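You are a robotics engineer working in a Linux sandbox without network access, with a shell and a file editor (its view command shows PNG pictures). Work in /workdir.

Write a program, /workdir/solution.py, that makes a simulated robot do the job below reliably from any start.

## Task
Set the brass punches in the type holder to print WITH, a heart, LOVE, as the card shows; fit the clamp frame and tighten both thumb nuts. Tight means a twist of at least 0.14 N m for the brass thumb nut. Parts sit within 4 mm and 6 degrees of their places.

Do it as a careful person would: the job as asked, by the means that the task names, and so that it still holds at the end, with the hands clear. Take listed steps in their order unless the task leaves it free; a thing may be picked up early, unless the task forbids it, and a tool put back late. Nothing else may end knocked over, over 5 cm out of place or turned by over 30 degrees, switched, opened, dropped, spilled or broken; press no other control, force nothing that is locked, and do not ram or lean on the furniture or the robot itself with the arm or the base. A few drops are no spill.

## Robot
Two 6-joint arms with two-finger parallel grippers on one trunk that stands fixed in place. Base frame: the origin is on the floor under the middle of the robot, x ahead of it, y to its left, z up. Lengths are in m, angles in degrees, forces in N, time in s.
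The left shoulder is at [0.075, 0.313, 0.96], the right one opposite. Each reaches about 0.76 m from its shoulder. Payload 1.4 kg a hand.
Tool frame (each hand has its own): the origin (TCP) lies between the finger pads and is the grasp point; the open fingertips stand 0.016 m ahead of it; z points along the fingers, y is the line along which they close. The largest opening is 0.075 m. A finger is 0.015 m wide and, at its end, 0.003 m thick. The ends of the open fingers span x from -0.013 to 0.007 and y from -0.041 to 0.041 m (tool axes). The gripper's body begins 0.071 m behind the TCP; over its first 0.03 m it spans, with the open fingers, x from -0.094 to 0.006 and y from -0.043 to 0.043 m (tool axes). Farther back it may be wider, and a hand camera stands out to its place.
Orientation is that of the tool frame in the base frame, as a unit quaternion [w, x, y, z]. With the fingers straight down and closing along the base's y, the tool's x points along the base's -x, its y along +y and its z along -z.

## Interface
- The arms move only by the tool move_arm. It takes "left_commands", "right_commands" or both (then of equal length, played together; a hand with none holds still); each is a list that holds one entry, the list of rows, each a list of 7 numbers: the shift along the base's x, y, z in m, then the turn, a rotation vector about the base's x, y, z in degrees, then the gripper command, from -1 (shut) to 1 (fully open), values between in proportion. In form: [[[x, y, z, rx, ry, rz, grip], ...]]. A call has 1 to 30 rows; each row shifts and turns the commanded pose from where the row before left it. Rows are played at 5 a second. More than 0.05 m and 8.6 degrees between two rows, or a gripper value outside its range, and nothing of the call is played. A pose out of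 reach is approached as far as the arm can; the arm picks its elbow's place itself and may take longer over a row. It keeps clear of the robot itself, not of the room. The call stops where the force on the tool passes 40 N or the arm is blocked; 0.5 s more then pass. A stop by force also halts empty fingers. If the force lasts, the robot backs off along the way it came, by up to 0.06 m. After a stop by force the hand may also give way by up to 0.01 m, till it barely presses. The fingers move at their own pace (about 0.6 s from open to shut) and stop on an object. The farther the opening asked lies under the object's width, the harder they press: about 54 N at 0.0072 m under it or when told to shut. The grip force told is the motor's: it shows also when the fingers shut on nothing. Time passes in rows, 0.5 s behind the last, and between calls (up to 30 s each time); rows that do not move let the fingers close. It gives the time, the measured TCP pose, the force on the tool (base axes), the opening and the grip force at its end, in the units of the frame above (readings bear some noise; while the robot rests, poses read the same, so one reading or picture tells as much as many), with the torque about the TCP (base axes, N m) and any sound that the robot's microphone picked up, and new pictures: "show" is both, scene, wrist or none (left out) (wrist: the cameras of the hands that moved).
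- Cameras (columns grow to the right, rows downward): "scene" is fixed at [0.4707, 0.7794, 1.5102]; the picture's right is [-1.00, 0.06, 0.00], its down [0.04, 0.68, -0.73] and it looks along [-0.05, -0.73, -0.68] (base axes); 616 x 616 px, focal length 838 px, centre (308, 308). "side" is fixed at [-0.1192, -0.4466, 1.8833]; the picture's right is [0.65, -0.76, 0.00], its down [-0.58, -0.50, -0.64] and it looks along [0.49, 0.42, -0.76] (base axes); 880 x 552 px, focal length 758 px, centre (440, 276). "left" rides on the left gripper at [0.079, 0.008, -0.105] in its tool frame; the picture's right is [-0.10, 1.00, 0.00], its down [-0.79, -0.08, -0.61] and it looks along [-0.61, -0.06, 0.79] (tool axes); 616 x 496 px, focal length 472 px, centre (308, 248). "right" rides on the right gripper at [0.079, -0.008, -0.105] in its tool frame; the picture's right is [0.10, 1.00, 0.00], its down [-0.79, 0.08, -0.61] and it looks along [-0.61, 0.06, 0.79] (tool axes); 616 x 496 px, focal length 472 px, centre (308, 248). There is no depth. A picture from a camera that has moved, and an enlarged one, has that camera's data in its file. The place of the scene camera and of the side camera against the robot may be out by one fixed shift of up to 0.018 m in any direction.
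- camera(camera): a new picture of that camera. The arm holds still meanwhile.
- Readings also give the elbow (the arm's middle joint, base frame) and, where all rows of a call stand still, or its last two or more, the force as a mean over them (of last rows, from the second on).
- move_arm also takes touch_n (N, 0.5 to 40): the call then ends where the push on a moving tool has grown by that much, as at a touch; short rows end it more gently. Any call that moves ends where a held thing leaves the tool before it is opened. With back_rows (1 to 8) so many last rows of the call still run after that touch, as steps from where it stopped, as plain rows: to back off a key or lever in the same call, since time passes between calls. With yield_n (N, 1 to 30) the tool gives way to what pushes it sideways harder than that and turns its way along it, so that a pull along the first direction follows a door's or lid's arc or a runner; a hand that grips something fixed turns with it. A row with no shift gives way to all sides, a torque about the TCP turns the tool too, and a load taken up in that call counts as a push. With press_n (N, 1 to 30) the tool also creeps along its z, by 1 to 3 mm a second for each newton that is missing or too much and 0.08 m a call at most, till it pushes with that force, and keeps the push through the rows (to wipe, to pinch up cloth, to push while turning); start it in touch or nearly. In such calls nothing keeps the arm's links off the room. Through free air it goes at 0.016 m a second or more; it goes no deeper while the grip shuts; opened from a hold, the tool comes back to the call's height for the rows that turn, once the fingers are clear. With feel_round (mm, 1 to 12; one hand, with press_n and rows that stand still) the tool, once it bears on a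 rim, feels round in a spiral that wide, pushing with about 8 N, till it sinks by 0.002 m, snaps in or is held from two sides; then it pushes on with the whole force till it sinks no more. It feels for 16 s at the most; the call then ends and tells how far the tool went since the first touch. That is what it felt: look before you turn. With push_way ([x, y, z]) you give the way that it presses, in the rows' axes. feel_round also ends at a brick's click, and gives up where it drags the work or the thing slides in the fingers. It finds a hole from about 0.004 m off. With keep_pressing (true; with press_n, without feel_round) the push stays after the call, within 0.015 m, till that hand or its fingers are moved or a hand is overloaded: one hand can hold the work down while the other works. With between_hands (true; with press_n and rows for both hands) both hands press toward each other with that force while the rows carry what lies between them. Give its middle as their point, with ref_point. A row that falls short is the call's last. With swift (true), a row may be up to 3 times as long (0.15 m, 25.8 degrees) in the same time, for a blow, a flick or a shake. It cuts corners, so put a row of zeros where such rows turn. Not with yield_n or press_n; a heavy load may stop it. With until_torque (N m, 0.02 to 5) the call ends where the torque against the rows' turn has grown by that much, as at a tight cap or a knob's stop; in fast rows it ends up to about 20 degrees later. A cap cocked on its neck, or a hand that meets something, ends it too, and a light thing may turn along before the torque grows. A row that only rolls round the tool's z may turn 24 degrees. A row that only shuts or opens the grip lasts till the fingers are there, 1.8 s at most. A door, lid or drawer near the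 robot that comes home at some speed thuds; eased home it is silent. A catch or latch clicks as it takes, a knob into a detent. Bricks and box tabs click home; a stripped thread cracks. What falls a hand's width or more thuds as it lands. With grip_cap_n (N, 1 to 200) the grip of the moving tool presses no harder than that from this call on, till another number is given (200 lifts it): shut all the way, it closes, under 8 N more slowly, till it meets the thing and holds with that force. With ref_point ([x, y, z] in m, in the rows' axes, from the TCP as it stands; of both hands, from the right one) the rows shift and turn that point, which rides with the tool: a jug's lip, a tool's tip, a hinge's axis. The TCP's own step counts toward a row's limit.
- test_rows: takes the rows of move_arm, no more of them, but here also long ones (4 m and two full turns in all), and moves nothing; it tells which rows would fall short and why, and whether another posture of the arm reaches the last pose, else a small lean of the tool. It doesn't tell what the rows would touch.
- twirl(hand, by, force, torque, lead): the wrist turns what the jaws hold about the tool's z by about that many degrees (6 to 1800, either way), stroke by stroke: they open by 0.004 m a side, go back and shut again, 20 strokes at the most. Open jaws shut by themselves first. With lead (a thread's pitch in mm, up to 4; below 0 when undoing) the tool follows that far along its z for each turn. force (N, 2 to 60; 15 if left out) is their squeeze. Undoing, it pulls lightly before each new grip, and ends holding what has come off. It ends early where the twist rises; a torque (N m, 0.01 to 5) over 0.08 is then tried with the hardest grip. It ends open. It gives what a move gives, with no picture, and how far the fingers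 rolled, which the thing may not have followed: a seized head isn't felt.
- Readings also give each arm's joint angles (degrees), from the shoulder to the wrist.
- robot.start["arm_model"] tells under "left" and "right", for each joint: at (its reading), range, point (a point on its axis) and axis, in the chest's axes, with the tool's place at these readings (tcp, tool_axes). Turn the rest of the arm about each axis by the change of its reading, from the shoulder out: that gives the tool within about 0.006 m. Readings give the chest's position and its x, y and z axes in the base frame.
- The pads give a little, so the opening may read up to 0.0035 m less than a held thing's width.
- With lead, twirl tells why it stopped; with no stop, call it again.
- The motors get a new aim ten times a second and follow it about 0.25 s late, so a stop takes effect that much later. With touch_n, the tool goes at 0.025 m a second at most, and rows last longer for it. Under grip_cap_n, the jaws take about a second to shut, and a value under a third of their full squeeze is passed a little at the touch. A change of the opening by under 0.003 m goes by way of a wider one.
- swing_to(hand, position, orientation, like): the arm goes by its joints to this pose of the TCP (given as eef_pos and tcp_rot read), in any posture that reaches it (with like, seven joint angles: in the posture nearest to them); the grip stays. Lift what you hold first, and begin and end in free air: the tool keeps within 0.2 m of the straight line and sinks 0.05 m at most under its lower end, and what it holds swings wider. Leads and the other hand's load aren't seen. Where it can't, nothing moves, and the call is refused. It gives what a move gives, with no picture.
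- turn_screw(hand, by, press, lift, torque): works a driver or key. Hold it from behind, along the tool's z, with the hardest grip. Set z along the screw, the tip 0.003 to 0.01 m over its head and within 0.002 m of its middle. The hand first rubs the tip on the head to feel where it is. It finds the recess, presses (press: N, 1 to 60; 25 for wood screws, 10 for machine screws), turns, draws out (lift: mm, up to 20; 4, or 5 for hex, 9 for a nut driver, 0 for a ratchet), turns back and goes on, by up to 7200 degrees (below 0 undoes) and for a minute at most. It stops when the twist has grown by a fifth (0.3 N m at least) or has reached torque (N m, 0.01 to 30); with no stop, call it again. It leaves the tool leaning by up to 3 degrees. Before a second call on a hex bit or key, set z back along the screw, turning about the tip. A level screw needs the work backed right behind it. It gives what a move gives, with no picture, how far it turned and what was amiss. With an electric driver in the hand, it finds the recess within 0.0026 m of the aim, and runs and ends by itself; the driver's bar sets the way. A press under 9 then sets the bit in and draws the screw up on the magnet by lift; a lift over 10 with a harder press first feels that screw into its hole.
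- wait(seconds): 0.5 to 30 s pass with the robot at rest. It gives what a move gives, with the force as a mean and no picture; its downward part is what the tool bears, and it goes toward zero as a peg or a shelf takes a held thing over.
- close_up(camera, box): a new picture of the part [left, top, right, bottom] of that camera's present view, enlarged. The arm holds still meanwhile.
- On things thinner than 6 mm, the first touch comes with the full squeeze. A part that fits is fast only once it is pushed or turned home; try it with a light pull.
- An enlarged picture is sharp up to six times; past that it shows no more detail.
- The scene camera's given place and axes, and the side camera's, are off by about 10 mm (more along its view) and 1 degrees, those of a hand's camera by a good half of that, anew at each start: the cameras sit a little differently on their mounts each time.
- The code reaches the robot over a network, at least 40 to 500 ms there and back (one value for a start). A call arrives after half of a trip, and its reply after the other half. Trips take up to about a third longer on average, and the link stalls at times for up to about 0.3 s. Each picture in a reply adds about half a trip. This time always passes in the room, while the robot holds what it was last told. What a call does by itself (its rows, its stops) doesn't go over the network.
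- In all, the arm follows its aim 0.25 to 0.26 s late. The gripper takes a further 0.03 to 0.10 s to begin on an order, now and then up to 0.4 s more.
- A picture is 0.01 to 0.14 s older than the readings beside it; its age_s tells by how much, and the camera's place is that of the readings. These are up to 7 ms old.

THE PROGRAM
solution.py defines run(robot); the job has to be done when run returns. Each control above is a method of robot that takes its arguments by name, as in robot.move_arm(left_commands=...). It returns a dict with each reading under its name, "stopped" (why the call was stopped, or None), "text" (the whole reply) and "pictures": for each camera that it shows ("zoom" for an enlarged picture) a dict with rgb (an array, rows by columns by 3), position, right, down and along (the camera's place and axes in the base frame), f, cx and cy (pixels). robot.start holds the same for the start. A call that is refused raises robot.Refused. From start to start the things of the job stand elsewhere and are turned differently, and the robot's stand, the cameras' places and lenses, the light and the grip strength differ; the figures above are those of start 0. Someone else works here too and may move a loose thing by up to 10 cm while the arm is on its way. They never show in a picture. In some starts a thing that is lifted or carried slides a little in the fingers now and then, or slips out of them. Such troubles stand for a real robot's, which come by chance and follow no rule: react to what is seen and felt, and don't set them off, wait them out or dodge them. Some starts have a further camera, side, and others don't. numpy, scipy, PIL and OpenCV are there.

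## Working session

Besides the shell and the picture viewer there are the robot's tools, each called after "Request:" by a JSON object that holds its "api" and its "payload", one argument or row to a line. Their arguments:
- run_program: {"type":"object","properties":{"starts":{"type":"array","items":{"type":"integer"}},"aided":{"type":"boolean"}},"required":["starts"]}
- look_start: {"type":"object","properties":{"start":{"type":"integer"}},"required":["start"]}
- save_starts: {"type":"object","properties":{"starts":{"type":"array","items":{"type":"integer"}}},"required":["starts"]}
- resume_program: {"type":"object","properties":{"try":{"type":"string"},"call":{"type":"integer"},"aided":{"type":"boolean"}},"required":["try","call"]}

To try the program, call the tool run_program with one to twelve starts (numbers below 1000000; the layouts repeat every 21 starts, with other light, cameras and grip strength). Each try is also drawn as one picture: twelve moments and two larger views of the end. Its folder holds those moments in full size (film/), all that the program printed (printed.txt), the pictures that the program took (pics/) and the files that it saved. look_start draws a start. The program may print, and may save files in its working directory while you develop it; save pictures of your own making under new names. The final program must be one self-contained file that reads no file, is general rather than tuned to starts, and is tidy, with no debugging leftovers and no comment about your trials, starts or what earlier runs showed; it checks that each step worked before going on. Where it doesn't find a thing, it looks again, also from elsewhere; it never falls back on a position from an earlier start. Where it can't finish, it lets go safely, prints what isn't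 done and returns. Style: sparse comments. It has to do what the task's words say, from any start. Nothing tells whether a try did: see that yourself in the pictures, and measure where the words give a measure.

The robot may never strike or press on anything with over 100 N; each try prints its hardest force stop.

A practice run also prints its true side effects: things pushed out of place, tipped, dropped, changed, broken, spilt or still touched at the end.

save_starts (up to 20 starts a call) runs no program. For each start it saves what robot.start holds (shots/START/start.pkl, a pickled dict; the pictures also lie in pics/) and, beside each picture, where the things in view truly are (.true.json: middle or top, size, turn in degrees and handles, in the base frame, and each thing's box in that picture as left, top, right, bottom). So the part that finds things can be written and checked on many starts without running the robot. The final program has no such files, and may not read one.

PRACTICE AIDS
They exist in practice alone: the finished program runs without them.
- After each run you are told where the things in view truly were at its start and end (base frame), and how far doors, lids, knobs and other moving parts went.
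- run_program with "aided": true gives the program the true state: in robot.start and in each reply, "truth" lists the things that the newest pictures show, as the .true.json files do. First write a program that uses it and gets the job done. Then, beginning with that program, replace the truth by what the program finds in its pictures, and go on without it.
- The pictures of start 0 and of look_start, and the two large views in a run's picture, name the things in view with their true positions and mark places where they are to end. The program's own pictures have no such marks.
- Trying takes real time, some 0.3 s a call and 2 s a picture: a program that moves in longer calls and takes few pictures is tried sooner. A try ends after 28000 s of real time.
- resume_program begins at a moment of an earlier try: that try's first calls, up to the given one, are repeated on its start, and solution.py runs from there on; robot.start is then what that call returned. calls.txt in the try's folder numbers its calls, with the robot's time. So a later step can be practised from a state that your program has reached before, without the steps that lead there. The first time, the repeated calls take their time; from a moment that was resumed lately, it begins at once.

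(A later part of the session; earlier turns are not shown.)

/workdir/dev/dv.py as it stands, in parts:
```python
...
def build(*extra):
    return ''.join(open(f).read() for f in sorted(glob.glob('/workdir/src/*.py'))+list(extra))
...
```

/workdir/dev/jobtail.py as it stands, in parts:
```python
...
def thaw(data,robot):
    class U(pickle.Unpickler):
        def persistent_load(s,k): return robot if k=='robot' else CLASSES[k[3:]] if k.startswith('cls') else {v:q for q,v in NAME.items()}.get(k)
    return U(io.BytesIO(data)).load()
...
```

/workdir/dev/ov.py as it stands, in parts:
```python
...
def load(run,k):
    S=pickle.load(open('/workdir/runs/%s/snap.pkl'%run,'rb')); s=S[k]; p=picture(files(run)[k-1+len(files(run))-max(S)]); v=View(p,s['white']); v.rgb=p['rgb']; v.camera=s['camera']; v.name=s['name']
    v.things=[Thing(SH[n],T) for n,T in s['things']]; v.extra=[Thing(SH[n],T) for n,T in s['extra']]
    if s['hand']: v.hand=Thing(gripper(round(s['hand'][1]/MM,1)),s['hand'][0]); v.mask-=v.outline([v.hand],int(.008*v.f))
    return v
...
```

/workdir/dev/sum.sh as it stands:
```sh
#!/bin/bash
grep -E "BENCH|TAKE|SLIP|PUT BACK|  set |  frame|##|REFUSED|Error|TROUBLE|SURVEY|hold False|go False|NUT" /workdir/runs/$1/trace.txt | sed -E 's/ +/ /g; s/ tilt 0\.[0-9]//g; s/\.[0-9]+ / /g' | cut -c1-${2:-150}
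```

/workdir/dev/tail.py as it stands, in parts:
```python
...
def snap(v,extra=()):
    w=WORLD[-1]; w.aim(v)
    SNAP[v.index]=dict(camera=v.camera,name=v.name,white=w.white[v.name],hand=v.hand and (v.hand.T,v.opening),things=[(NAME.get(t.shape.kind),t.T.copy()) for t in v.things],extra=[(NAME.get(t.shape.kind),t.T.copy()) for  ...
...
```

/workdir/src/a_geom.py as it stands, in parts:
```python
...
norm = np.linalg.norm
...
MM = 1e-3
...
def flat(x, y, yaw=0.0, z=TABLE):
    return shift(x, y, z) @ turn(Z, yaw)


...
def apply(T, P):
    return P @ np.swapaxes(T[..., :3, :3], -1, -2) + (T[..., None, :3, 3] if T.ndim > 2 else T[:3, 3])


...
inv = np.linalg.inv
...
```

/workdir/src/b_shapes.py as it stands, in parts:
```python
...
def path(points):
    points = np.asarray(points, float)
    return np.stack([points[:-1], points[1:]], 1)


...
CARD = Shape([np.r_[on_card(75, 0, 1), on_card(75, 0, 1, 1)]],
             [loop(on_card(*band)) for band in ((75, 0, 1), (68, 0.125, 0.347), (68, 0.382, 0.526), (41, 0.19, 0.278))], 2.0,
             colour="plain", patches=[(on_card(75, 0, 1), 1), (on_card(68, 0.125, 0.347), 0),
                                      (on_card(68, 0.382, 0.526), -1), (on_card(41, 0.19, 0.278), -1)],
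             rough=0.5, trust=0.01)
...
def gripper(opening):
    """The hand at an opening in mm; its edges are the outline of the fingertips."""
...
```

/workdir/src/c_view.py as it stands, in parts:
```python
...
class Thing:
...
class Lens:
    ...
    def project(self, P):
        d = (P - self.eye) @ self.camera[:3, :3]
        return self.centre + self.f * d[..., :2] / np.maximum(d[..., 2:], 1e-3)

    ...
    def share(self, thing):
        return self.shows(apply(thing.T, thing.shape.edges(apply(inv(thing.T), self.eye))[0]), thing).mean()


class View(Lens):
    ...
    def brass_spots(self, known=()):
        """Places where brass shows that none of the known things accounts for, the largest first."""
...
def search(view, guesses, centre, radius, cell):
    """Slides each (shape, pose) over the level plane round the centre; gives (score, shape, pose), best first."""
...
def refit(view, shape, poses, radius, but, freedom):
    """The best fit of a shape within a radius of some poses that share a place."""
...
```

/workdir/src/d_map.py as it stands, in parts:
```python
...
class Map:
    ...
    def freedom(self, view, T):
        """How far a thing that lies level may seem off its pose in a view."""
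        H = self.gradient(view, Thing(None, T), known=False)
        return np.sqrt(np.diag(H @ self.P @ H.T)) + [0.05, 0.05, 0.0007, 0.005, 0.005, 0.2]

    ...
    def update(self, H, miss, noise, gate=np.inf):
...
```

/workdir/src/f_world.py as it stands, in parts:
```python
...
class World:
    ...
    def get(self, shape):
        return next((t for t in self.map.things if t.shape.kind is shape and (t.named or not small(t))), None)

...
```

View /workdir/v/m.png

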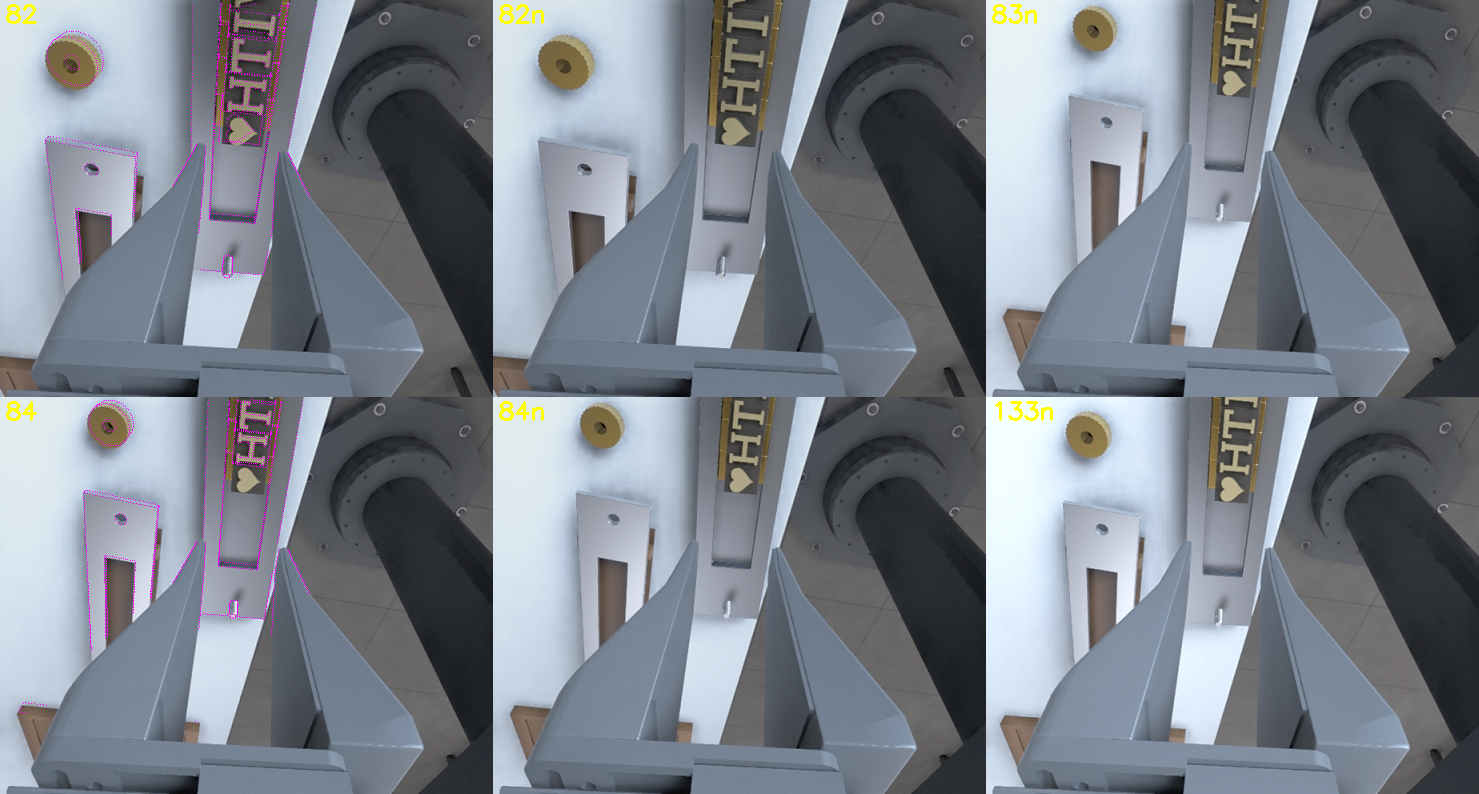

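```bash
cd /workdir && for s in 23 25 27 33 37; do echo "== $s card first seen: $(grep -m1 'NEW . card' runs/031_start$s/trace.txt | cut -c1-120)"; dev/sum.sh 031_start$s 150 | grep -v "NUT\|torque" | grep -B1 -A1 "SURVEY\|FAILED\|NOT TAKEN\|False\|##" | grep -v "^--\|^ 10 p\|^ 12 p"; done
```

```text
== 23 card first seen:  49 p32     74   NEW r card [ 593.1 -284.3  760. ] yaw -88.9 tilt 0.0 d [ 0.2 -0.  -0.3] sup 0.73 tint 0.81 let 0.00 sh 
 56 p36 85 BENCH [ 416. -248. 760.] yaw -90 1.02
 56 p36 85 TAKE holder [575 -77 760. ] yaw -93 right lean 15 slant 15 w10 sp22 k108 c0 -> [ 416. -248. 760.] yaw -90.0
 74 p38 118 go False n 1 err [ 9 -3 1.7] 2 F [ 1. -0. -2.] 
 75 p39 118 TAKE W [513 239 767.8] yaw -153 tilt 38 left lean 51 slant 0 w18 sp30 k180036 c1 -> [569. -72. 760.] yaw 150.0
217 p63 349 TAKE H [443 197 771. ] yaw 26 right lean 42 slant 0 w18 sp30 k42 c0 -> [ 492. -303. 760.] yaw -75.0
231 p64 369 NOT TAKEN op 30.10
231 p64 369 TAKE H [444 198 771. ] yaw 26 left lean 0 slant 0 w16 sp29 k270000 c0 -> [404. 71. 760.] yaw 120.0
237 p67 383 NOT TAKEN op 28.80
237 p67 383 TAKE heart? [421 182 767.3] yaw 74 tilt 90 right lean 42 slant 0 w18 sp30 k179952 c0 -> [ 492. -303. 761.7] yaw -75 tilt 12.4
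241 p69 392 NOT TAKEN op 30.10
241 p69 392 TAKE H [421 182 768.2] yaw 175 tilt 90 right lean 36 slant 0 w18 sp30 k180054 c0 -> [ 492. -303. 761.8] yaw -105 tilt 12.8
369 p90 594 TAKE O [646 -4 760. ] yaw -179 right lean 42 slant 0 w18 sp30 k180042 c0 -> [ 492. -303. 760.] yaw -105.0
386 p91 617 ## move_arm None ['right hand out of reach, approached as far as the arm can: row 1 (row 1: the arm is stretched; short by 0 m and 0 degre
393 p93 631 TAKE O [ 491 -303 759.9] yaw -104 right lean 0 slant 0 w18 sp30 k-1 c0 
== 25 card first seen:  45 p27     84   NEW r card [ 560.1 -389.   760. ] yaw -87.8 tilt 0.0 d [ 0.2  0.  -0.2] sup 0.81 tint 0.66 let 0.00 sh 
 49 p29 92 BENCH [ 380. -332. 760.] yaw -90 1.04
243 p64 403 TAKE heart [372 176 760. ] yaw -171 left lean 18 slant 0 w18 sp30 k180018 c0 -> [ 371. -149. 760.] yaw 120.0
250 p68 412 NOT TAKEN op 29.90
250 p68 412 TAKE heart [441 201 760. ] yaw -172 left lean 18 slant 0 w15 sp28 k90018 c0 -> [ 371. -149. 760.] yaw -150.0
376 p86 604 TAKE V [594 41. 760. ] yaw -50 right lean 36 slant 0 w15 sp27 k90036 c0 -> [ 371. -160. 760.] yaw -75.0
385 p88 621 hold False d [0. 0. 0.] [-0. 0. 0.] sup 0 let 0 sh 0.57
390 p89 629 TAKE V [ 372 -160 759.9] yaw -74 right lean 0 slant 0 w18 sp30 k-1 c0 
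413 p93 662 set V [-45 0. 9.8] yaw 0.0
413 p93 662 SURVEY
418 p95 668 TAKE E? [373 -29 759.2] yaw -78 tilt 44 left lean 20 slant 0 w13 sp25 k89976 c0 -> [ 371. -149. 760.] yaw 105.0
421 p97 681 NOT TAKEN op 25.20
421 p97 681 TAKE E [377 -28 766.9] yaw 101 tilt 34 right lean 11 slant 0 w13 sp25 k269976 c0 -> [ 371. -160. 760.] yaw -150.0
== 27 card first seen:  54 p35    110   NEW r card [ 551.5 -396.5  760. ] yaw -91.3 tilt 0.0 d [ 0.1  0.  -0.1] sup 0.59 tint 0.84 let 0.00 sh 
 11 p4 20 ## move_arm None ['right hand out of reach, approached as far as the arm can: row 4 (row 4: joint 4 at its end (1 is at the shoulder); short
 58 p37 118 BENCH [ 398. -188. 760.] yaw -90 0.59
121 p47 236 TAKE I [473 141 771.2] yaw -0 right lean 42 slant 0 w9 sp21 k90042 c0 -> [ 547. -171. 760.] yaw -90.0
124 p49 241 NOT TAKEN op 21.10
124 p49 241 TAKE I [473 142 771.7] yaw -179 tilt 3 right lean 45 slant 0 w9 sp21 k270042 c0 -> [ 547. -171. 760.] yaw 90.0
129 p52 257 NOT TAKEN op 21.10
129 p52 257 TAKE I [472 145 771.2] yaw 179 tilt 2 right lean 39 slant 0 w9 sp21 k270036 c0 -> [ 547. -193. 760.] yaw 120.0
333 p83 586 TAKE L [ 545 -192 760. ] yaw -75 right lean 0 slant 0 w18 sp30 k-1 c0 
361 p89 627 set L FAILED [-16 -1 9. ] yaw 0.0
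361 p89 627 SURVEY
388 p102 686 TAKE L [ 396 -171 769.8] yaw -90 right lean 0 slant 0 w18 sp30 k-1 c0 
426 p108 740 set L FAILED [-14 -1 8.8] yaw -0.5
426 p108 740 SURVEY
453 p121 799 TAKE L [ 396 -172 769.8] yaw -90 right lean 0 slant 0 w18 sp30 k-1 c0 
600 p149 1022 frame True [-0 0 15.1] yaw -0 0.94
600 p149 1022 SURVEY
626 p161 1074 SURVEY
651 p173 1121 TAKE nut [ 394 -430 760. ] yaw 2 right lean 0 slant 0 w21 sp34 k2 c0 
676 p176 1165 SURVEY
700 p187 1203 TAKE nut [ 452 -396 760. ] yaw -4 right lean 0 slant 0 w21 sp34 k32 c0 
== 33 card first seen:  43 p26     66   NEW r card [ 588.7 -345.6  760. ] yaw -91.4 tilt 0.0 d [ 0.1 -0.  -0.1] sup 0.76 tint 0.85 let 0.00 sh 
 49 p29 76 BENCH [ 404. -248. 760.] yaw -90 2.45
 67 p32 104 TAKE holder [ 573 -135 760. ] yaw -90 right lean 12 slant 0 w48 sp60 k1 c0 -> [ 404. -248. 760.] yaw -90.0
 87 p34 137 go False n 1 err [3 9 5.5] 3 F [-0. 1. -2.] 
 88 p35 137 TAKE W [410 -49 760. ] yaw -132 right lean 0 slant 0 w18 sp30 k-1 c0 
 90 p36 141 NOT TAKEN op 30.00
 90 p36 141 TAKE W [411 -48 760. ] yaw -132 right lean 0 slant 0 w18 sp30 k-1 c0 
306 p65 451 TAKE L [640 116 760. ] yaw -101 left lean 42 slant 0 w12 sp24 k90042 c1 -> [ 547. -105. 760.] yaw -120.0
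312 p68 465 NOT TAKEN op 23.80
312 p68 465 TAKE L [641 116 760. ] yaw -103 left lean 30 slant 0 w12 sp24 k90030 c0 -> [426. -39. 760.] yaw -150.0
331 p71 491 TAKE L [425 -38 759.9] yaw -150 right lean 0 slant 0 w18 sp30 k-1 c0 
359 p77 531 set L FAILED [-14 -0 9.1] yaw -0 tilt 1.0
359 p77 531 SURVEY
364 p79 538 TAKE L [ 400 -234 769.8] yaw -89 right lean 0 slant 0 w18 sp30 k-1 c0 
448 p94 659 TAKE E [476 219 760.1] yaw -12 left lean 36 slant 0 w18 sp30 k36 c0 -> [547. -94. 760.] yaw -45.0
468 p96 693 go False n 1 err [-4 3 -6.4] 1 F [ 6. -5. -1.] 
469 p97 693 TAKE E [549. -96 760. ] yaw -45 right lean 0 slant 0 w18 sp30 k-1 c0 
== 37 card first seen:  50 p33     92   NEW r card [ 611.6 -244.   760. ] yaw -82.2 tilt 0.0 d [ 0.3 -0.  -0.5] sup 0.82 tint 0.84 let 0.00 sh 
 58 p38 103 BENCH [ 404. -116. 760.] yaw -90 1.42
 58 p38 103 TAKE holder [596 -22 760. ] yaw -88 right lean 25 slant 25 w10 sp22 k108 c0 -> [ 404. -116. 760.] yaw -90.0
 69 p40 126 hold False d [0. 0. 0.] [0. 0. 0.] sup 0 let 0 sh 0.41
 75 p41 136 TAKE W [422 108. 760. ] yaw 25 right lean 18 slant 0 w18 sp30 k18 c0 -> [ 415. -292. 760.] yaw -75.0
139 p51 235 TAKE I [403 94 760. ] yaw -60 right lean 0 slant 0 w18 sp30 k-181 c0 
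165 p57 279 set I FAILED [43 0 8.9] yaw 179 tilt 1.2
165 p57 279 SURVEY
205 p83 343 TAKE I [ 404 -158 769.8] yaw -90 right lean 0 slant 0 w18 sp30 k-1 c0 
```

```bash
cd /workdir && awk '$1>=217 && $1<=238' runs/031_start23/trace.txt | grep -v "saw . holder\|board\|frame" | cut -c1-150; awk '$1>=152 && $1<=161' runs/031_start30/trace.txt | grep -v "saw . holder\|board\|frame" | cut -c1-150;  awk '$1>=306 && $1<=312' runs/031_start33/trace.txt | grep -v "saw . holder\|board\|frame" | cut -c1-150; awk '$1>=124 && $1<=129' runs/031_start27/trace.txt | grep -v "saw . holder\|board\|frame" | cut -c1-150
```

```text
217 p63    349   set T [30.4  0.   9.8] yaw 0.0 tilt 0.0
217 p63    349 CK 217
217 p63    349 TAKE H [443.9 197.8 771. ] yaw 26.1 tilt 0.2 right lean 42 slant 0 w18.0 sp30 k42 c0.37 -> [ 492. -303.  760.] yaw -75.0 tilt 0.0
222 p64    358     go True n 3 err [ 0.4 -0.5  0.2] 0.3 F [-4. -7.  1.] 
228 p64    365     go True n 6 err [1.1 1.6 2.4] 0.4 F [-4. -7.  0.] 
231 p64    369     go True n 1 err [-1.2 -1.9 -3.3] 0.7 F [ 5.  6. -1.] 
231 p64    369   NOT TAKEN op 30.10
231 p64    369 CK 231
231 p64    369 TAKE H [444.1 198.3 771. ] yaw 26.2 tilt 0.2 left lean 0 slant 0 w16.5 sp29 k270000 c0.37 -> [404.  71. 760.] yaw 120.0 tilt 0.0
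234 p65    377   miss l H
235 p66    377   miss l H
235 p66    377   NEW l heart? [421.6 182.1 767.3] yaw 74.6 tilt 90.4 d [0. 0. 0.] sup 0.94 tint 0.95 let 0.00 sh 1.00
237 p67    383   NOT TAKEN op 28.80
237 p67    383 CK 237
237 p67    383 TAKE heart? [421.5 182.1 767.3] yaw 74.8 tilt 90.4 right lean 42 slant 0 w18.0 sp30 k179952 c0.47 -> [ 492.  -303.   761.7] yaw -75.0 t
152 p55    303   saw r I [ 427.  -312.3  769.8] yaw -83.6 tilt 0.1 d [-1.1 -0.4  0.5] sup 0.85 tint 0.25 let 0.97 sh 0.73
152 p55    303   set I [43.3  0.   9.8] yaw 0.0 tilt 0.0
152 p55    303 CK 152
152 p55    303 TAKE T [644.1  25.4 760. ] yaw 67.7 tilt 0.0 right lean 48 slant 12 w18.0 sp33 k48 c1.00 -> [ 569. -237.  760.] yaw 90.0 tilt 0.0
154 p56    308   saw r T [640.7  27.2 760.3] yaw 67.5 tilt 0.0 d [-3.4  1.5  0.3] sup 0.88 tint 0.78 let 0.00 sh 1.00
159 p56    317     go True n 5 err [ 0.8 -0.5  1.7] 0.3 F [ 9.  5. -2.] 
160 p56    319     go False n 1 err [2.1 2.5 8.6] 1.3 F [-10.  -4.   1.] 
161 p56    321     go True n 1 err [-1.7 -0.3  1.7] 0.6 F [ 8.  5. -0.] 
161 p56    321   NOT TAKEN op 32.60
161 p56    321 CK 161
161 p56    321 TAKE T [640.7  27.2 760.3] yaw 67.5 tilt 0.0 left lean 36 slant 0 w14.0 sp26 k270036 c0.94 -> [437. -94. 760.] yaw 105.0 tilt 0.0
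306 p65    451   saw r heart [ 402.5 -248.5  769.8] yaw -90.0 tilt 0.1 d [1.2 0.2 0.5] sup 0.88 tint 0.42 let 0.99 sh 0.78
306 p65    451   set heart [-0.2  0.   9.8] yaw 0.0 tilt 0.0
306 p65    451 CK 306
306 p65    451 TAKE L [640.2 116.8 760. ] yaw -101.8 tilt 0.1 left lean 42 slant 0 w12.0 sp24 k90042 c1.73 -> [ 547. -105.  760.] yaw -120.0 tilt 0.0
309 p66    459   miss l L
310 p67    459   miss l L
312 p68    465   saw l L [641.2 116.2 760. ] yaw -103.3 tilt 0.0 d [ 1.  -0.6 -0. ] sup 0.93 tint 0.91 let 0.94 sh 1.00
312 p68    465   NOT TAKEN op 23.80
312 p68    465 CK 312
312 p68    465 TAKE L [641.2 116.2 760. ] yaw -103.3 tilt 0.0 left lean 30 slant 0 w12.0 sp24 k90030 c0.64 -> [426. -39. 760.] yaw -150.0 tilt 0.0
124 p49    241   miss r I
124 p49    241   NOT TAKEN op 21.10
124 p49    241 CK 124
124 p49    241 TAKE I [473.3 142.1 771.7] yaw -179.4 tilt 3.3 right lean 45 slant 0 w9.0 sp21 k270042 c0.37 -> [ 547. -171.  760.] yaw 90.0 tilt 0.0
126 p50    249   miss r I
127 p51    249   miss r I
129 p52    257   saw r I [472.8 145.4 771.2] yaw 179.0 tilt 2.6 d [-0.5  3.3 -0.5] sup 0.93 tint 0.66 let 0.98 sh 0.70
129 p52    257   NOT TAKEN op 21.10
129 p52    257 CK 129
129 p52    257 TAKE I [472.8 145.4 771.2] yaw 179.0 tilt 2.6 right lean 39 slant 0 w9.0 sp21 k270036 c0.42 -> [ 547. -193.  760.] yaw 120.0 tilt 0.0
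```

```bash
cd /workdir && cat > dev/mv.py <<'E'
"mv.py RUN first last [word] : the moves (sum of rows), readings and the truth of a thing"
import pickle,numpy as np,sys
np.set_printoptions(suppress=True,linewidth=200)
LOG,st=pickle.load(open('/workdir/runs/%s/log.pkl'%sys.argv[1],'rb')); prev={}
for i in range(int(sys.argv[2])-1,int(sys.argv[3])):
    n,k,r=LOG[i]; s=''
    for h in ('left','right'):
        if h+'_commands' in k:
            R=np.array(k[h+'_commands'][0]); p=np.array(r[h+'_eef_pos'])
            s+='%s rows %d cmd %s %s got %s F %s op %.1f'%(h[0],len(R),(R[:,:3].sum(0)*1e3).round(1),R[:,3:6].sum(0).round(1),((p-prev.get(h,p))*1e3).round(1),np.round(r[h+'_force']),r[h+'_opening']*1e3); prev[h]=p
    t=[(t['centre'],t['yaw'],t['tilt']) for t in r.get('truth') or [] if len(sys.argv)>4 and sys.argv[4] in t['name']]
    print(i+1,n[:4],s,t or '')
E
python dev/mv.py 031_start23 217 232 'letter h'; python dev/mv.py 031_start30 153 161 'letter t'; python dev/ov.py 031_start23 1.0 2 64 64n
```

```text
217 came  [([0.434, 0.197, 0.783], -153.0, 0)]
218 move r rows 16 cmd [ -2.8 465.8  -2.6] [ 39.9 -31.7 -55.4] got [0. 0. 0.] F [ -6. -10.   1.] op 30.1 [([0.434, 0.197, 0.783], -153.0, 0)]
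219 came  [([0.434, 0.197, 0.783], -153.0, 0)]
220 move r rows 2 cmd [ 8.9  1.3 -7.8] [ 0.6 -0.2 -0.6] got [ 7.1 -1.1 -9.5] F [ 3.  6. -1.] op 30.1 [([0.434, 0.197, 0.783], -153.0, 0)]
221 move r rows 2 cmd [1.8 2.3 1.6] [0.  0.2 0.2] got [3.8 4.3 5.3] F [-5. -8.  0.] op 30.1 [([0.434, 0.197, 0.783], -153.0, 0)]
222 move r rows 2 cmd [-2.1 -2.1 -3.8] [-0.6  0.6  0.3] got [-1.7 -2.5 -3.6] F [-4. -7.  1.] op 30.1 [([0.434, 0.197, 0.783], -153.0, 0)]
223 move r rows 4 cmd [ 16.6   8.7 -20.4] [ 0. -0.  0.] got [ 16.2   8.1 -22. ] F [-4. -8.  1.] op 30.1 [([0.434, 0.197, 0.783], -153.0, 0)]
224 move r rows 2 cmd [-2.   2.6  2.1] [ 0.2 -0.4  0.3] got [-1.7  1.8 -0.4] F [ 1.  3. -0.] op 30.1 [([0.434, 0.197, 0.783], -153.0, 0)]
225 move r rows 2 cmd [-0.2  0.8  2.5] [ 0.1 -0.3  0.1] got [-1.1  0.3  1.2] F [ 6.  7. -2.] op 30.1 [([0.434, 0.197, 0.783], -153.0, 0)]
226 move r rows 2 cmd [ 2.7 -1.1  0.5] [ 0.3  0.2 -0.6] got [3.  0.5 3.4] F [-3. -5. -0.] op 30.1 [([0.434, 0.197, 0.783], -153.0, 0)]
227 move r rows 2 cmd [-0.  -1.6 -2.1] [-0.2 -0.1 -0.2] got [-0.9 -2.7 -4.2] F [ 6.  9. -1.] op 30.1 [([0.434, 0.197, 0.783], -153.0, 0)]
228 move r rows 2 cmd [-1.4  2.5  1.3] [ 0.  -0.2  0.2] got [0.1 3.9 3.8] F [-4. -7.  0.] op 30.1 [([0.4, 0.183, 0.768], -5.0, 90)]
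229 move r rows 1 cmd [0. 0. 0.] [0. 0. 0.] got [-0.6 -0.6 -1.1] F [2. 3. 1.] op 0.0 [([0.4, 0.183, 0.768], -5.0, 90)]
230 move r rows 1 cmd [0. 0. 0.] [0. 0. 0.] got [0.5 0.7 1.5] F [-4. -7.  0.] op 30.1 [([0.4, 0.183, 0.768], -5.0, 90)]
231 move r rows 5 cmd [-24.9 -13.6  27.6] [-0.3  0.1  0. ] got [-26.1 -15.6  23.9] F [ 5.  6. -1.] op 30.1 [([0.4, 0.183, 0.768], -5.0, 90)]
232 move r rows 20 cmd [-150.3 -582.6  145.4] [ -3.1  37.9 -53.9] got [-149.4 -580.8  150.1] F [-3.  2. -0.] op 30.1 [([0.4, 0.183, 0.768], -5.0, 90)]
153 move r rows 13 cmd [193.5 308.8 -20.3] [ 50.7 -17.1 -32.1] got [0. 0. 0.] F [-9. -3.  1.] op 32.6 [([0.636, 0.028, 0.772], 67.0, 0)]
154 came  [([0.636, 0.028, 0.772], 67.0, 0)]
155 move r rows 3 cmd [ 0.   9.6 -8.7] [-0.   0.1 -0.1] got [ -2.1   9.6 -10.9] F [-8. -4.  2.] op 32.6 [([0.636, 0.028, 0.772], 67.0, 0)]
156 move r rows 2 cmd [ 2.2 -0.   2.8] [-0.2 -0.6 -0.5] got [ 1.1 -0.1 -0.1] F [3. 1. 0.] op 32.6 [([0.636, 0.028, 0.772], 67.0, 0)]
157 move r rows 2 cmd [1.1 0.  2.9] [ 0.  -0.4 -0. ] got [3.1 0.8 3.5] F [4. 0. 0.] op 32.6 [([0.636, 0.028, 0.772], 67.0, 0)]
158 move r rows 2 cmd [-2.1 -0.7 -0.8] [-0.   0.3  0.1] got [-3.4 -1.2 -5. ] F [ 1.  0. -2.] op 32.6 [([0.636, 0.028, 0.772], 67.0, 0)]
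159 move r rows 2 cmd [ 2.4 -1.9  4. ] [ 0.3 -0.3 -0.1] got [ 3.3 -2.3  5.8] F [ 9.  5. -2.] op 32.6 [([0.636, 0.028, 0.772], 67.0, 0)]
160 move r rows 4 cmd [ 10.4  19.4 -19. ] [-0.   0.1  0.2] got [ 11.3  22.1 -12.6] F [-10.  -4.   1.] op 32.6 [([0.636, 0.028, 0.772], 67.0, 0)]
161 move r rows 5 cmd [-15.5 -26.8  26.4] [-0.  -0.  -0.2] got [-18.9 -29.3  19.8] F [ 8.  5. -0.] op 32.6 [([0.636, 0.028, 0.772], 67.0, 0)]
```

View /workdir/v/m.png

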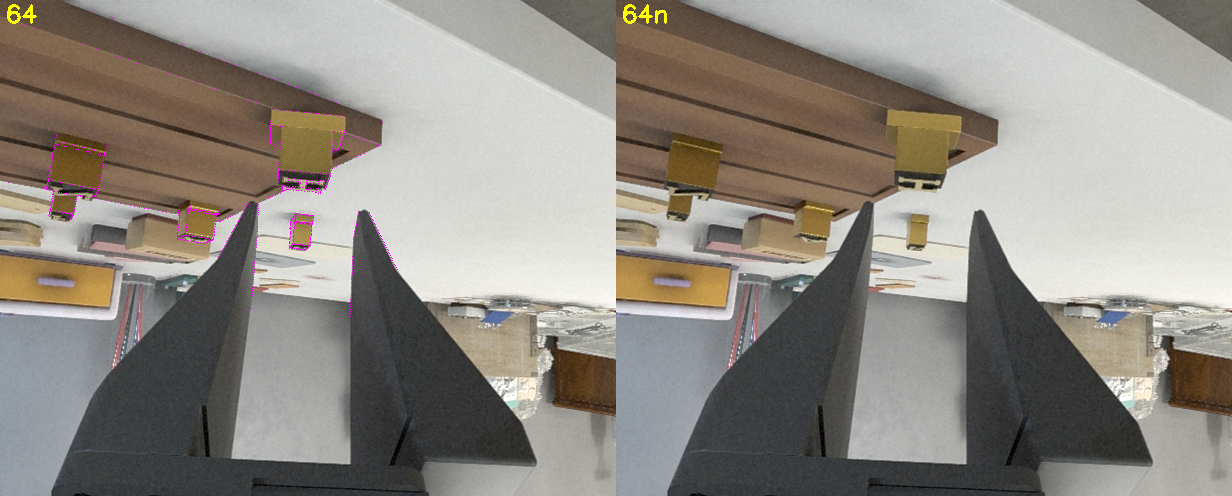

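```bash
cd /workdir && python - <<'E'
import re,glob,numpy as np
for f in sorted(glob.glob('runs/031_*/trace.txt')):
    cur=''
    for l in open(f):
        if ' TAKE ' in l: cur=l.split()[4]
        m=re.search(r'hold True d \[(.*?)\] \[(.*?)\]',l)
        if m:
            d=np.array(m[1].split(),float); r=np.array(m[2].split(),float)
            if np.linalg.norm(d)>3.5 or np.linalg.norm(r)>6: print(f[9:16],cur,l[:125].rstrip())
E
grep -n "nut" runs/031_start27/trace.txt | head -8 | cut -c1-150; awk '$1>=40 && $1<=58' runs/031_start27/trace.txt | awk '{print $1,$2}' | uniq | tr '\n' ' '; python dev/ov.py 031_start27 0.6 4 5 30 31 32 33 34 35 36
```

```text
start23 H 250 p71    413   hold True d [-0.7 -0.1 -1.8] [ 0.   7.1 -0.1] sup 0.96 let 0.00 sh 0.81
start23 heart 307 p81    498   hold True d [-3.6 -0.   0.5] [-0. -0. -0.] sup 0.93 let 0.97 sh 0.53
start25 W  89 p37    166   hold True d [-2.8 -0.1  0.1] [-0.  -8.4 -0. ] sup 0.68 let 0.64 sh 0.74
start25 T 172 p52    295   hold True d [-1.4  0.3  9.9] [-1.3 -8.   0.6] sup 0.60 let 0.88 sh 0.71
start27 E 532 p135   923   hold True d [-1.8  0.  -0.6] [-0.  -9.2  0. ] sup 0.68 let 0.32 sh 0.58
start30 T 175 p58    350   hold True d [ 3.2 -0.   2.4] [-0.  -3.8 -0. ] sup 0.71 let 0.47 sh 0.77
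start33 E 463 p96    684   hold True d [-3.8  0.1  1.4] [-0.6  1.8 -0.1] sup 0.90 let 0.00 sh 0.59
525:651 p173  1121   NEW r nut [ 394.1 -430.9  760. ] yaw 2.5 tilt 0.1 d [ 2.8 -1.8 -4.7] sup 0.91 tint 0.96 let 0.00 sh 1.00
526:651 p173  1121 TAKE nut [ 394.1 -430.9  760. ] yaw 2.5 tilt 0.1 right lean 0 slant 0 w21.8 sp34 k2 c0.00 
558:700 p187  1203   NEW r nut [ 452.8 -396.6  760. ] yaw -4.1 tilt 0.0 d [ 3.  -0.8 -4.1] sup 0.93 tint 0.96 let 0.00 sh 0.67
560:700 p187  1203 TAKE nut [ 452.8 -396.5  760. ] yaw -4.1 tilt 0.0 right lean 0 slant 0 w21.8 sp34 k32 c0.00 
43 p28 44 p29 48 p31 49 p32 51 p33 52 p34 54 p35 56 p36 58 p37 Traceback (most recent call last):
  File "/workdir/dev/ov.py", line 26, in <module>
    v=load(run,int(k.rstrip('n'))); im=paint(v,[] if k[-1]=='n' else v.things+[v.hand]*bool(v.hand),S)
  File "/workdir/dev/ov.py", line 7, in load
    S=pickle.load(open('/workdir/runs/%s/snap.pkl'%run,'rb')); s=S[k]; p=picture(files(run)[k-1+len(files(run))-max(S)]); v=View(p,s['white']); v.rgb=p['rgb']; v.camera=s['camera']; v.name=s['name']
                                                                 ~^^^
KeyError: 5
```

View /workdir/v/m.png

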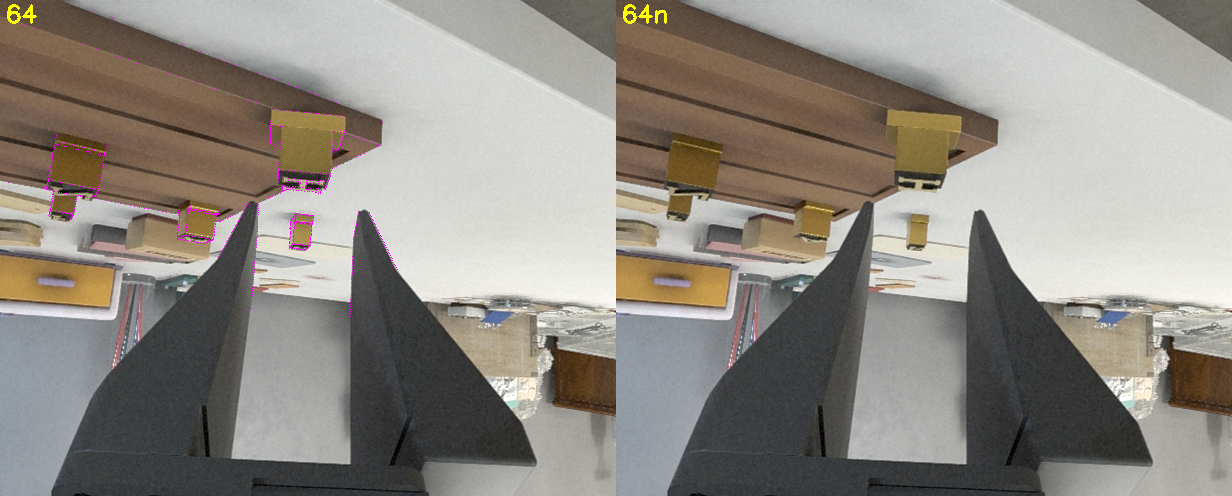

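```bash
cd /workdir && python - <<'E'
import pickle
S=pickle.load(open('runs/031_start27/snap.pkl','rb')); print([(k,s['name'][0]) for k,s in S.items() if k<38])
E
python dev/ov.py 031_start27 0.6 4 6 29 31 33 35 36 37 173
```

```text
[(6, 's'), (7, 's'), (8, 's'), (9, 's'), (10, 's'), (11, 's'), (12, 's'), (13, 's'), (14, 's'), (15, 's'), (16, 's'), (17, 's'), (18, 'l'), (19, 'l'), (20, 'l'), (21, 'l'), (22, 'l'), (23, 'l'), (24, 'l'), (25, 'l'), (26, 'l'), (27, 'l'), (28, 'l'), (29, 'l'), (30, 'r'), (31, 'r'), (32, 'r'), (33, 'r'), (34, 'r'), (35, 'r'), (36, 'r'), (37, 'r')]
```

View /workdir/v/m.png

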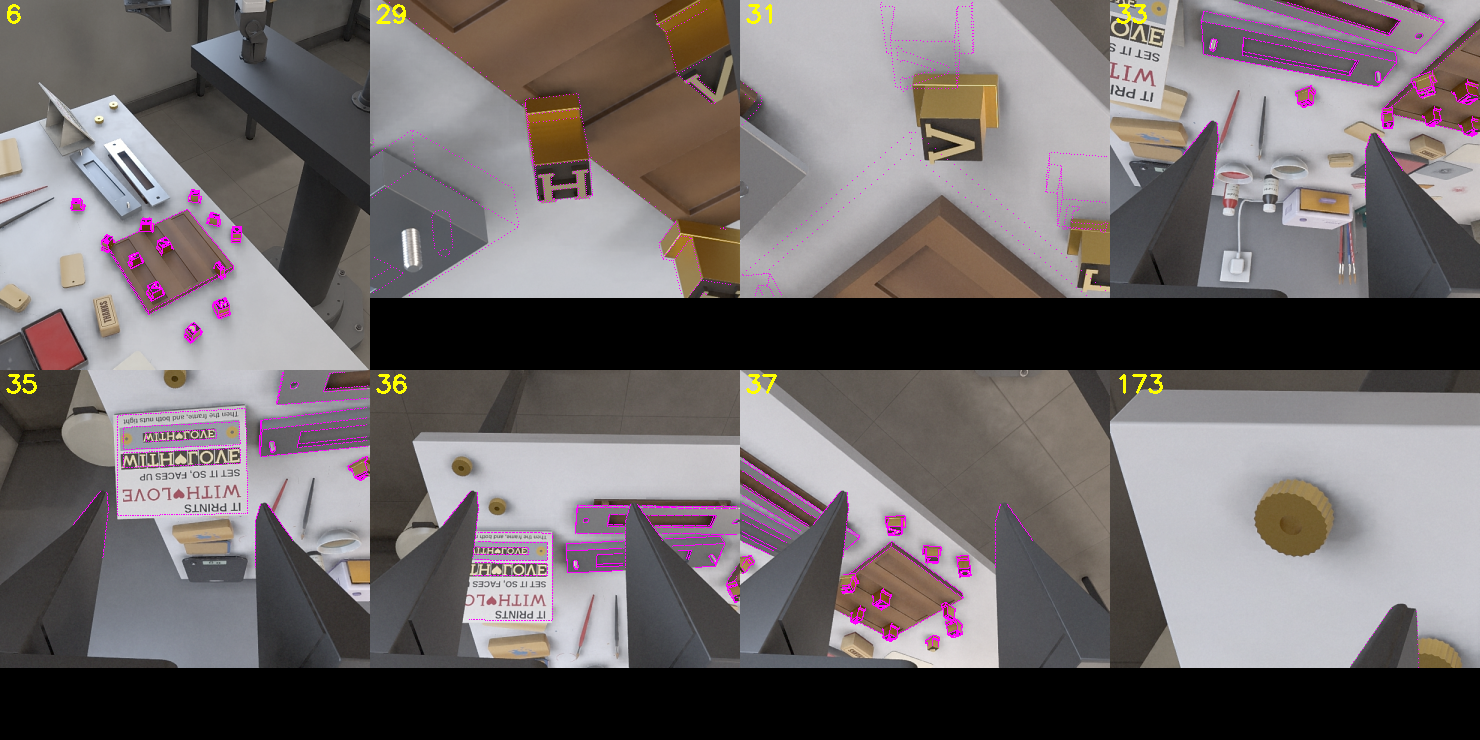

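```bash
cd /workdir && cat dev/ck.py; python - <<'E'
import sys; sys.path[:0]=['/workdir/dev']
import dv,pickle,numpy as np
g={}; exec(compile(dv.build('/workdir/dev/tail.py','/workdir/dev/jobtail.py'),'sol','exec'),g)
import types; m=types.ModuleType('solution'); m.__dict__.update(g)
for s,c in ((27,58),(25,49),(30,59)):
    job=g['thaw'](pickle.load(open('runs/031_start%d/ck.pkl'%s,'rb'))[c],None)
    print(s,[tuple((p[:2]*1e3).round().astype(int).tolist()) for p in job.world.dull])
from ov import *
v=load('031_start27',36); print([(p*1e3).round() for p in v.brass_spots()][:6])
E
```

```text
"g,job=load(run,call=None)"
import sys; sys.path[:0]=['/workdir/dev']
import dv,pickle,numpy as np,cv2
g={}; exec(compile(dv.build('/workdir/dev/tail.py','/workdir/dev/jobtail.py'),'sol','exec'),g); globals().update(g)
def load(run,call=None):
    C=pickle.load(open('/workdir/runs/%s/ck.pkl'%run,'rb')); job=thaw(C[call or max(C)],None); WORLD.append(job.world); return job
def chart(job,extra=(),S=4):
    w=job.world; im=np.dstack([np.where(w.to_edge>0,200,60)]*3).astype(np.uint8); im[w.to_clutter<=0]=(0,0,200); im=cv2.resize(im,None,fx=S,fy=S,interpolation=cv2.INTER_NEAREST)
    px=lambda P: np.int32(((P[...,:2]-CORNER)/CELL+.5)*S)
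    im=np.ascontiguousarray(im.transpose(1,0,2)[::-1,::-1]); H,W=im.shape[:2]
    for t,col in [(t,(0,110,0)) for t in w.things]+[(t,(255,0,0)) for t in extra]:
        p=px(apply(t.T,t.shape.corners)); p=np.c_[W-1-p[:,1],H-1-p[:,0]].astype(np.int32); cv2.polylines(im,[cv2.convexHull(p)],True,col,1); cv2.putText(im,nm(t)[:3],tuple(map(int,p.mean(0)+[-6,4])),0,.35,(0,0,0))
    return im
27 [(397, -409), (455, -375), (397, -409), (455, -375)]
25 [(363, -26), (363, -26), (537, -331)]
30 [(603, -296), (604, -289), (601, -422), (598, -421)]
[array([621., -16., 772.]), array([ 397., -427.,  772.]), array([ 454., -392.,  772.]), array([ 535., -337.,  772.])]
```

```bash
cd /workdir && cat > dev/c1.py <<'E'
"card search on all whole views of the first survey"
import sys; sys.path[:0]=['/workdir/dev']
import ck,ov,pickle,numpy as np
from ck import *
for run in sys.argv[1:]:
    C=pickle.load(open('/workdir/runs/%s/ck.pkl'%run,'rb')); job=thaw(C[min(C)],None); w=job.world
    LOG_,_=pickle.load(open('/workdir/runs/%s/log.pkl'%run,'rb')); S=pickle.load(open('/workdir/runs/%s/snap.pkl'%run,'rb')); n=0; out=[]
    tr=[t for r in LOG_ for t in r[2].get('truth') or [] if 'card' in t['name']][0]
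    for c in LOG_[:min(C)]:
        n+=len(c[2].get('pictures') or {})
        if c[0]!='camera' or n not in S or S[n]['name']=='left': continue
        o=ov.load(run,n); v=View(dict(c[2]['pictures'][o.name],rgb=o.rgb),S[n]['white']); v.camera=o.camera; v.name=o.name; v.mask=o.mask; v.things=[]
        if o.hand: v.hand=Thing(gripper(round(S[n]['hand'][1]/MM,1)),o.hand.T)
        T=flat(*tr['centre'][:2],tr['yaw']); sh=v.share(Thing(CARD,T))
        if sh<.4: continue
        f=refit(v,CARD,[flat(*tr['centre'][:2],y) for y in range(-120,-59,4)],.03,None,w.map.freedom(v,T))
        coat=CARD.coat(apply(inv(f.T),v.eye),lambda P: v.project(apply(f.T,P)),v.mask.shape)*v.mask
        out.append('%d%s sh%.2f sup%.2f tint%.2f (+%.2f -%.2f) d%.0f'%(n,o.name[0],f.share,f.support,f.tint,v.plain[coat>0].mean(),1-v.plain[coat<0].mean() if (coat<0).any() else -1,norm(f.T[:2,3]-tr['centre'][:2])*1e3))
    print(run,' | '.join(out))
E
python dev/c1.py 031_start{23,25,27,30,33,37} 018_start0 018_start1 2>&1 | tail -12; python dev/ov.py 031_start30 0.7 3 100 101n 112n
```

```text
031_start23 5s sh0.94 sup0.92 tint0.29 (+0.29 -0.53) d40 | 32r sh0.98 sup0.74 tint0.80 (+0.92 -0.80) d11 | 34r sh0.97 sup0.78 tint0.81 (+0.93 -0.81) d11 | 35r sh0.83 sup0.85 tint0.75 (+0.95 -0.75) d11
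031_start25 5s sh1.00 sup0.34 tint0.20 (+0.20 -0.71) d9 | 27r sh1.00 sup0.83 tint0.65 (+0.93 -0.65) d15 | 28r sh0.63 sup0.97 tint0.61 (+0.93 -0.61) d12
031_start27 6s sh1.00 sup0.59 tint0.02 (+0.85 -0.02) d21 | 35r sh1.00 sup0.60 tint0.83 (+0.87 -0.83) d8 | 36r sh0.68 sup0.75 tint0.79 (+0.89 -0.79) d6
031_start30 5s sh1.00 sup0.60 tint0.03 (+0.84 -0.03) d31 | 28r sh0.64 sup0.71 tint0.46 (+0.90 -0.46) d19 | 31r sh0.95 sup0.76 tint0.43 (+0.93 -0.43) d20 | 35r sh0.84 sup0.79 tint0.35 (+0.97 -0.35) d17
031_start33 5s sh1.00 sup0.88 tint0.06 (+0.64 -0.06) d12 | 26r sh0.73 sup0.72 tint0.87 (+0.90 -0.87) d2 | 27r sh0.97 sup0.74 tint0.83 (+0.93 -0.83) d3 | 28r sh1.00 sup0.70 tint0.77 (+0.94 -0.77) d2
031_start37 5s sh1.00 sup0.58 tint0.83 (+0.83 -0.84) d33 | 33r sh0.97 sup0.76 tint0.83 (+0.90 -0.83) d17 | 34r sh0.80 sup0.87 tint0.86 (+0.88 -0.86) d17 | 35r sh0.80 sup0.86 tint0.81 (+0.92 -0.81) d16
018_start0 5s sh1.00 sup0.73 tint0.49 (+0.98 -0.49) d13 | 30r sh0.95 sup0.69 tint0.88 (+0.93 -0.88) d17 | 31r sh0.93 sup0.73 tint0.84 (+0.95 -0.84) d16 | 32r sh0.54 sup0.93 tint0.75 (+1.00 -0.75) d16
018_start1 5s sh1.00 sup0.49 tint0.00 (+0.00 -0.84) d3 | 30r sh0.94 sup0.56 tint0.85 (+0.87 -0.85) d17 | 33r sh1.00 sup0.64 tint0.74 (+0.92 -0.74) d16
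```

View /workdir/v/m.png

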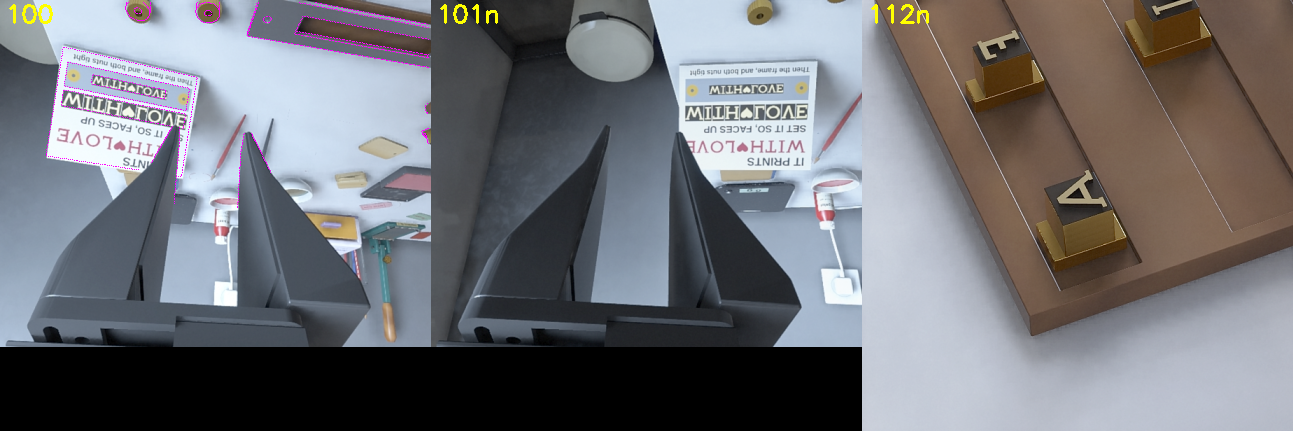

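```bash
cd /workdir && awk '$1>=163 && $1<=192' runs/031_start25/trace.txt | grep -v "saw . holder\|board\|frame" | cut -c1-150;  awk '$1>=298 && $1<=312' runs/031_start23/trace.txt | grep -v "saw . holder\|board\|frame" | cut -c1-150; python dev/mv.py 031_start23 303 308 heart; python dev/ov.py 031_start25 1.0 2 52 52n
```

```text
163 p49    279   saw r I [ 381.4 -377.5  769.8] yaw 90.0 tilt 0.1 d [ 1.2  0.3 -1.1] sup 0.89 tint 0.37 let 0.97 sh 0.73
163 p49    279   set I [42.1  0.   9.8] yaw 180.0 tilt 0.0
163 p49    279 CK 163
163 p49    279 TAKE T [ 377.3 -158.9  760. ] yaw -24.7 tilt 0.1 right lean 0 slant 0 w14.0 sp26 k90000 c0.10 -> [ 371. -160.  760.] yaw -165.0 tilt 0.
165 p50    283   saw r T [ 379.  -159.   759.9] yaw -24.6 tilt 0.1 d [ 1.6 -0.1 -0.1] sup 0.83 tint 0.83 let 0.97 sh 1.00
166 p50    285     go True n 1 err [0.6 0.3 0.3] 0.3 F [-0.  0.  1.] 
167 p50    286     go True n 1 err [ 0.7  0.2 -0.1] 0.4 F [0. 0. 2.] 
169 p50    290     push [ 0.  0. 28.] 1 F [-1. -0. -3.] 
169 p50    290   took op 13.00
172 p52    295   hold True d [-1.4  0.3  9.9] [-1.3 -8.   0.6] sup 0.60 let 0.88 sh 0.71
173 p52    304     go True n 1 err [0.3 0.1 1.6] 0.5 F [-2.  1.  0.] 
175 p52    306     go True n 2 err [0.8 1.  3.1] 0.4 F [-2. -4. 14.] 
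177 p52    311     go True n 1 err [-1.4 -0.7 -7.6] 0.4 F [ 0.  1. -2.] 
178 p53    311   saw r T [ 372.7 -157.9  759.9] yaw -164.6 tilt 0.1 d [ 0.8  0.9 -0.1] sup 0.85 tint 0.57 let 0.98 sh 1.00
178 p53    311 CK 178
178 p53    311 TAKE T [ 372.7 -157.9  759.9] yaw -164.6 tilt 0.1 right lean 0 slant 0 w18.0 sp30 k-1 c0.00 
181 p54    315     go True n 1 err [-0.7  0.2  0.5] 0.5 F [-0.  1.  1.] 
182 p54    317     go True n 1 err [-0.4 -0.2 -0.6] 0.4 F [-2. -0.  2.] 
184 p54    320     push [ 0.  0. 28.] 1 F [ 4.  2. -3.] 
184 p54    320   took op 16.90
184 p54    320 SET T
186 p55    324   hold True d [-0.9  0.2  1.1] [0.  0.3 0. ] sup 0.89 let 0.89 sh 0.68
187 p55    327     go True n 1 err [-0.4  0.1 -1.2] 0.2 F [ 4.  1. -1.] 
188 p55    328     go True n 1 err [ 0.4 -0.1 -0.7] 0.3 F [-4.  1.  1.] in holder [26.9  0.5 18.1] [ 0.2  0.1 -0. ]
189 p56    328   hold True d [ 0.9  0.  -0.4] [-0.   1.6  0. ] sup 0.80 let 0.91 sh 0.61
303 p80    492     go True n 6 err [-0.3 -1.1  0.5] 0.2 F [-4.  0.  1.] 
305 p80    495     push [ 0.  0. 28.] 1 F [-0.  1. -4.] 
305 p80    495   took op 17.00
305 p80    495 SET heart
307 p81    498   hold True d [-3.6 -0.   0.5] [-0. -0. -0.] sup 0.93 let 0.97 sh 0.53
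310 p81    502     go True n 3 err [ 1.1 -0.4  0.5] 0.3 F [-1. -1. -2.] 
312 p81    504     go True n 2 err [ 0.2 -0.8 -1.3] 0.2 F [ 0. -0.  2.] in holder [-3.4  0.2 17.5] [-0.1  0.   0.2]
303 move r rows 2 cmd [-1.2 -1.5 -1. ] [-0.1  0.3  0.1] got [0. 0. 0.] F [-4.  0.  1.] op 30.1 [([0.487, -0.301, 0.772], -75.0, 0)]
304 move r rows 1 cmd [0. 0. 0.] [0. 0. 0.] got [0.3 0.2 0. ] F [-0.  0.  2.] op 17.0 [([0.485, -0.302, 0.772], -75.0, 0)]
305 move r rows 6 cmd [ 0.  0. 28.] [0. 0. 0.] got [-1.1 -0.3 24.7] F [-0.  1. -4.] op 17.0 [([0.484, -0.302, 0.796], -75.0, 0)]
306 move r rows 7 cmd [-77.1  64.6  18.9] [  0.   -0.3 -14. ] got [-79.1  66.4  21.5] F [-2. -1.  3.] op 17.0 [([0.406, -0.237, 0.818], -89.0, 0)]
307 came  [([0.406, -0.237, 0.818], -89.0, 0)]
308 move r rows 3 cmd [ 2.2 -8.5 -8.4] [-0.2 -0.2 -0.6] got [ 3.9 -8.7 -7.9] F [-0.  0.  1.] op 17.0 [([0.409, -0.244, 0.81], -90.0, 0)]
```

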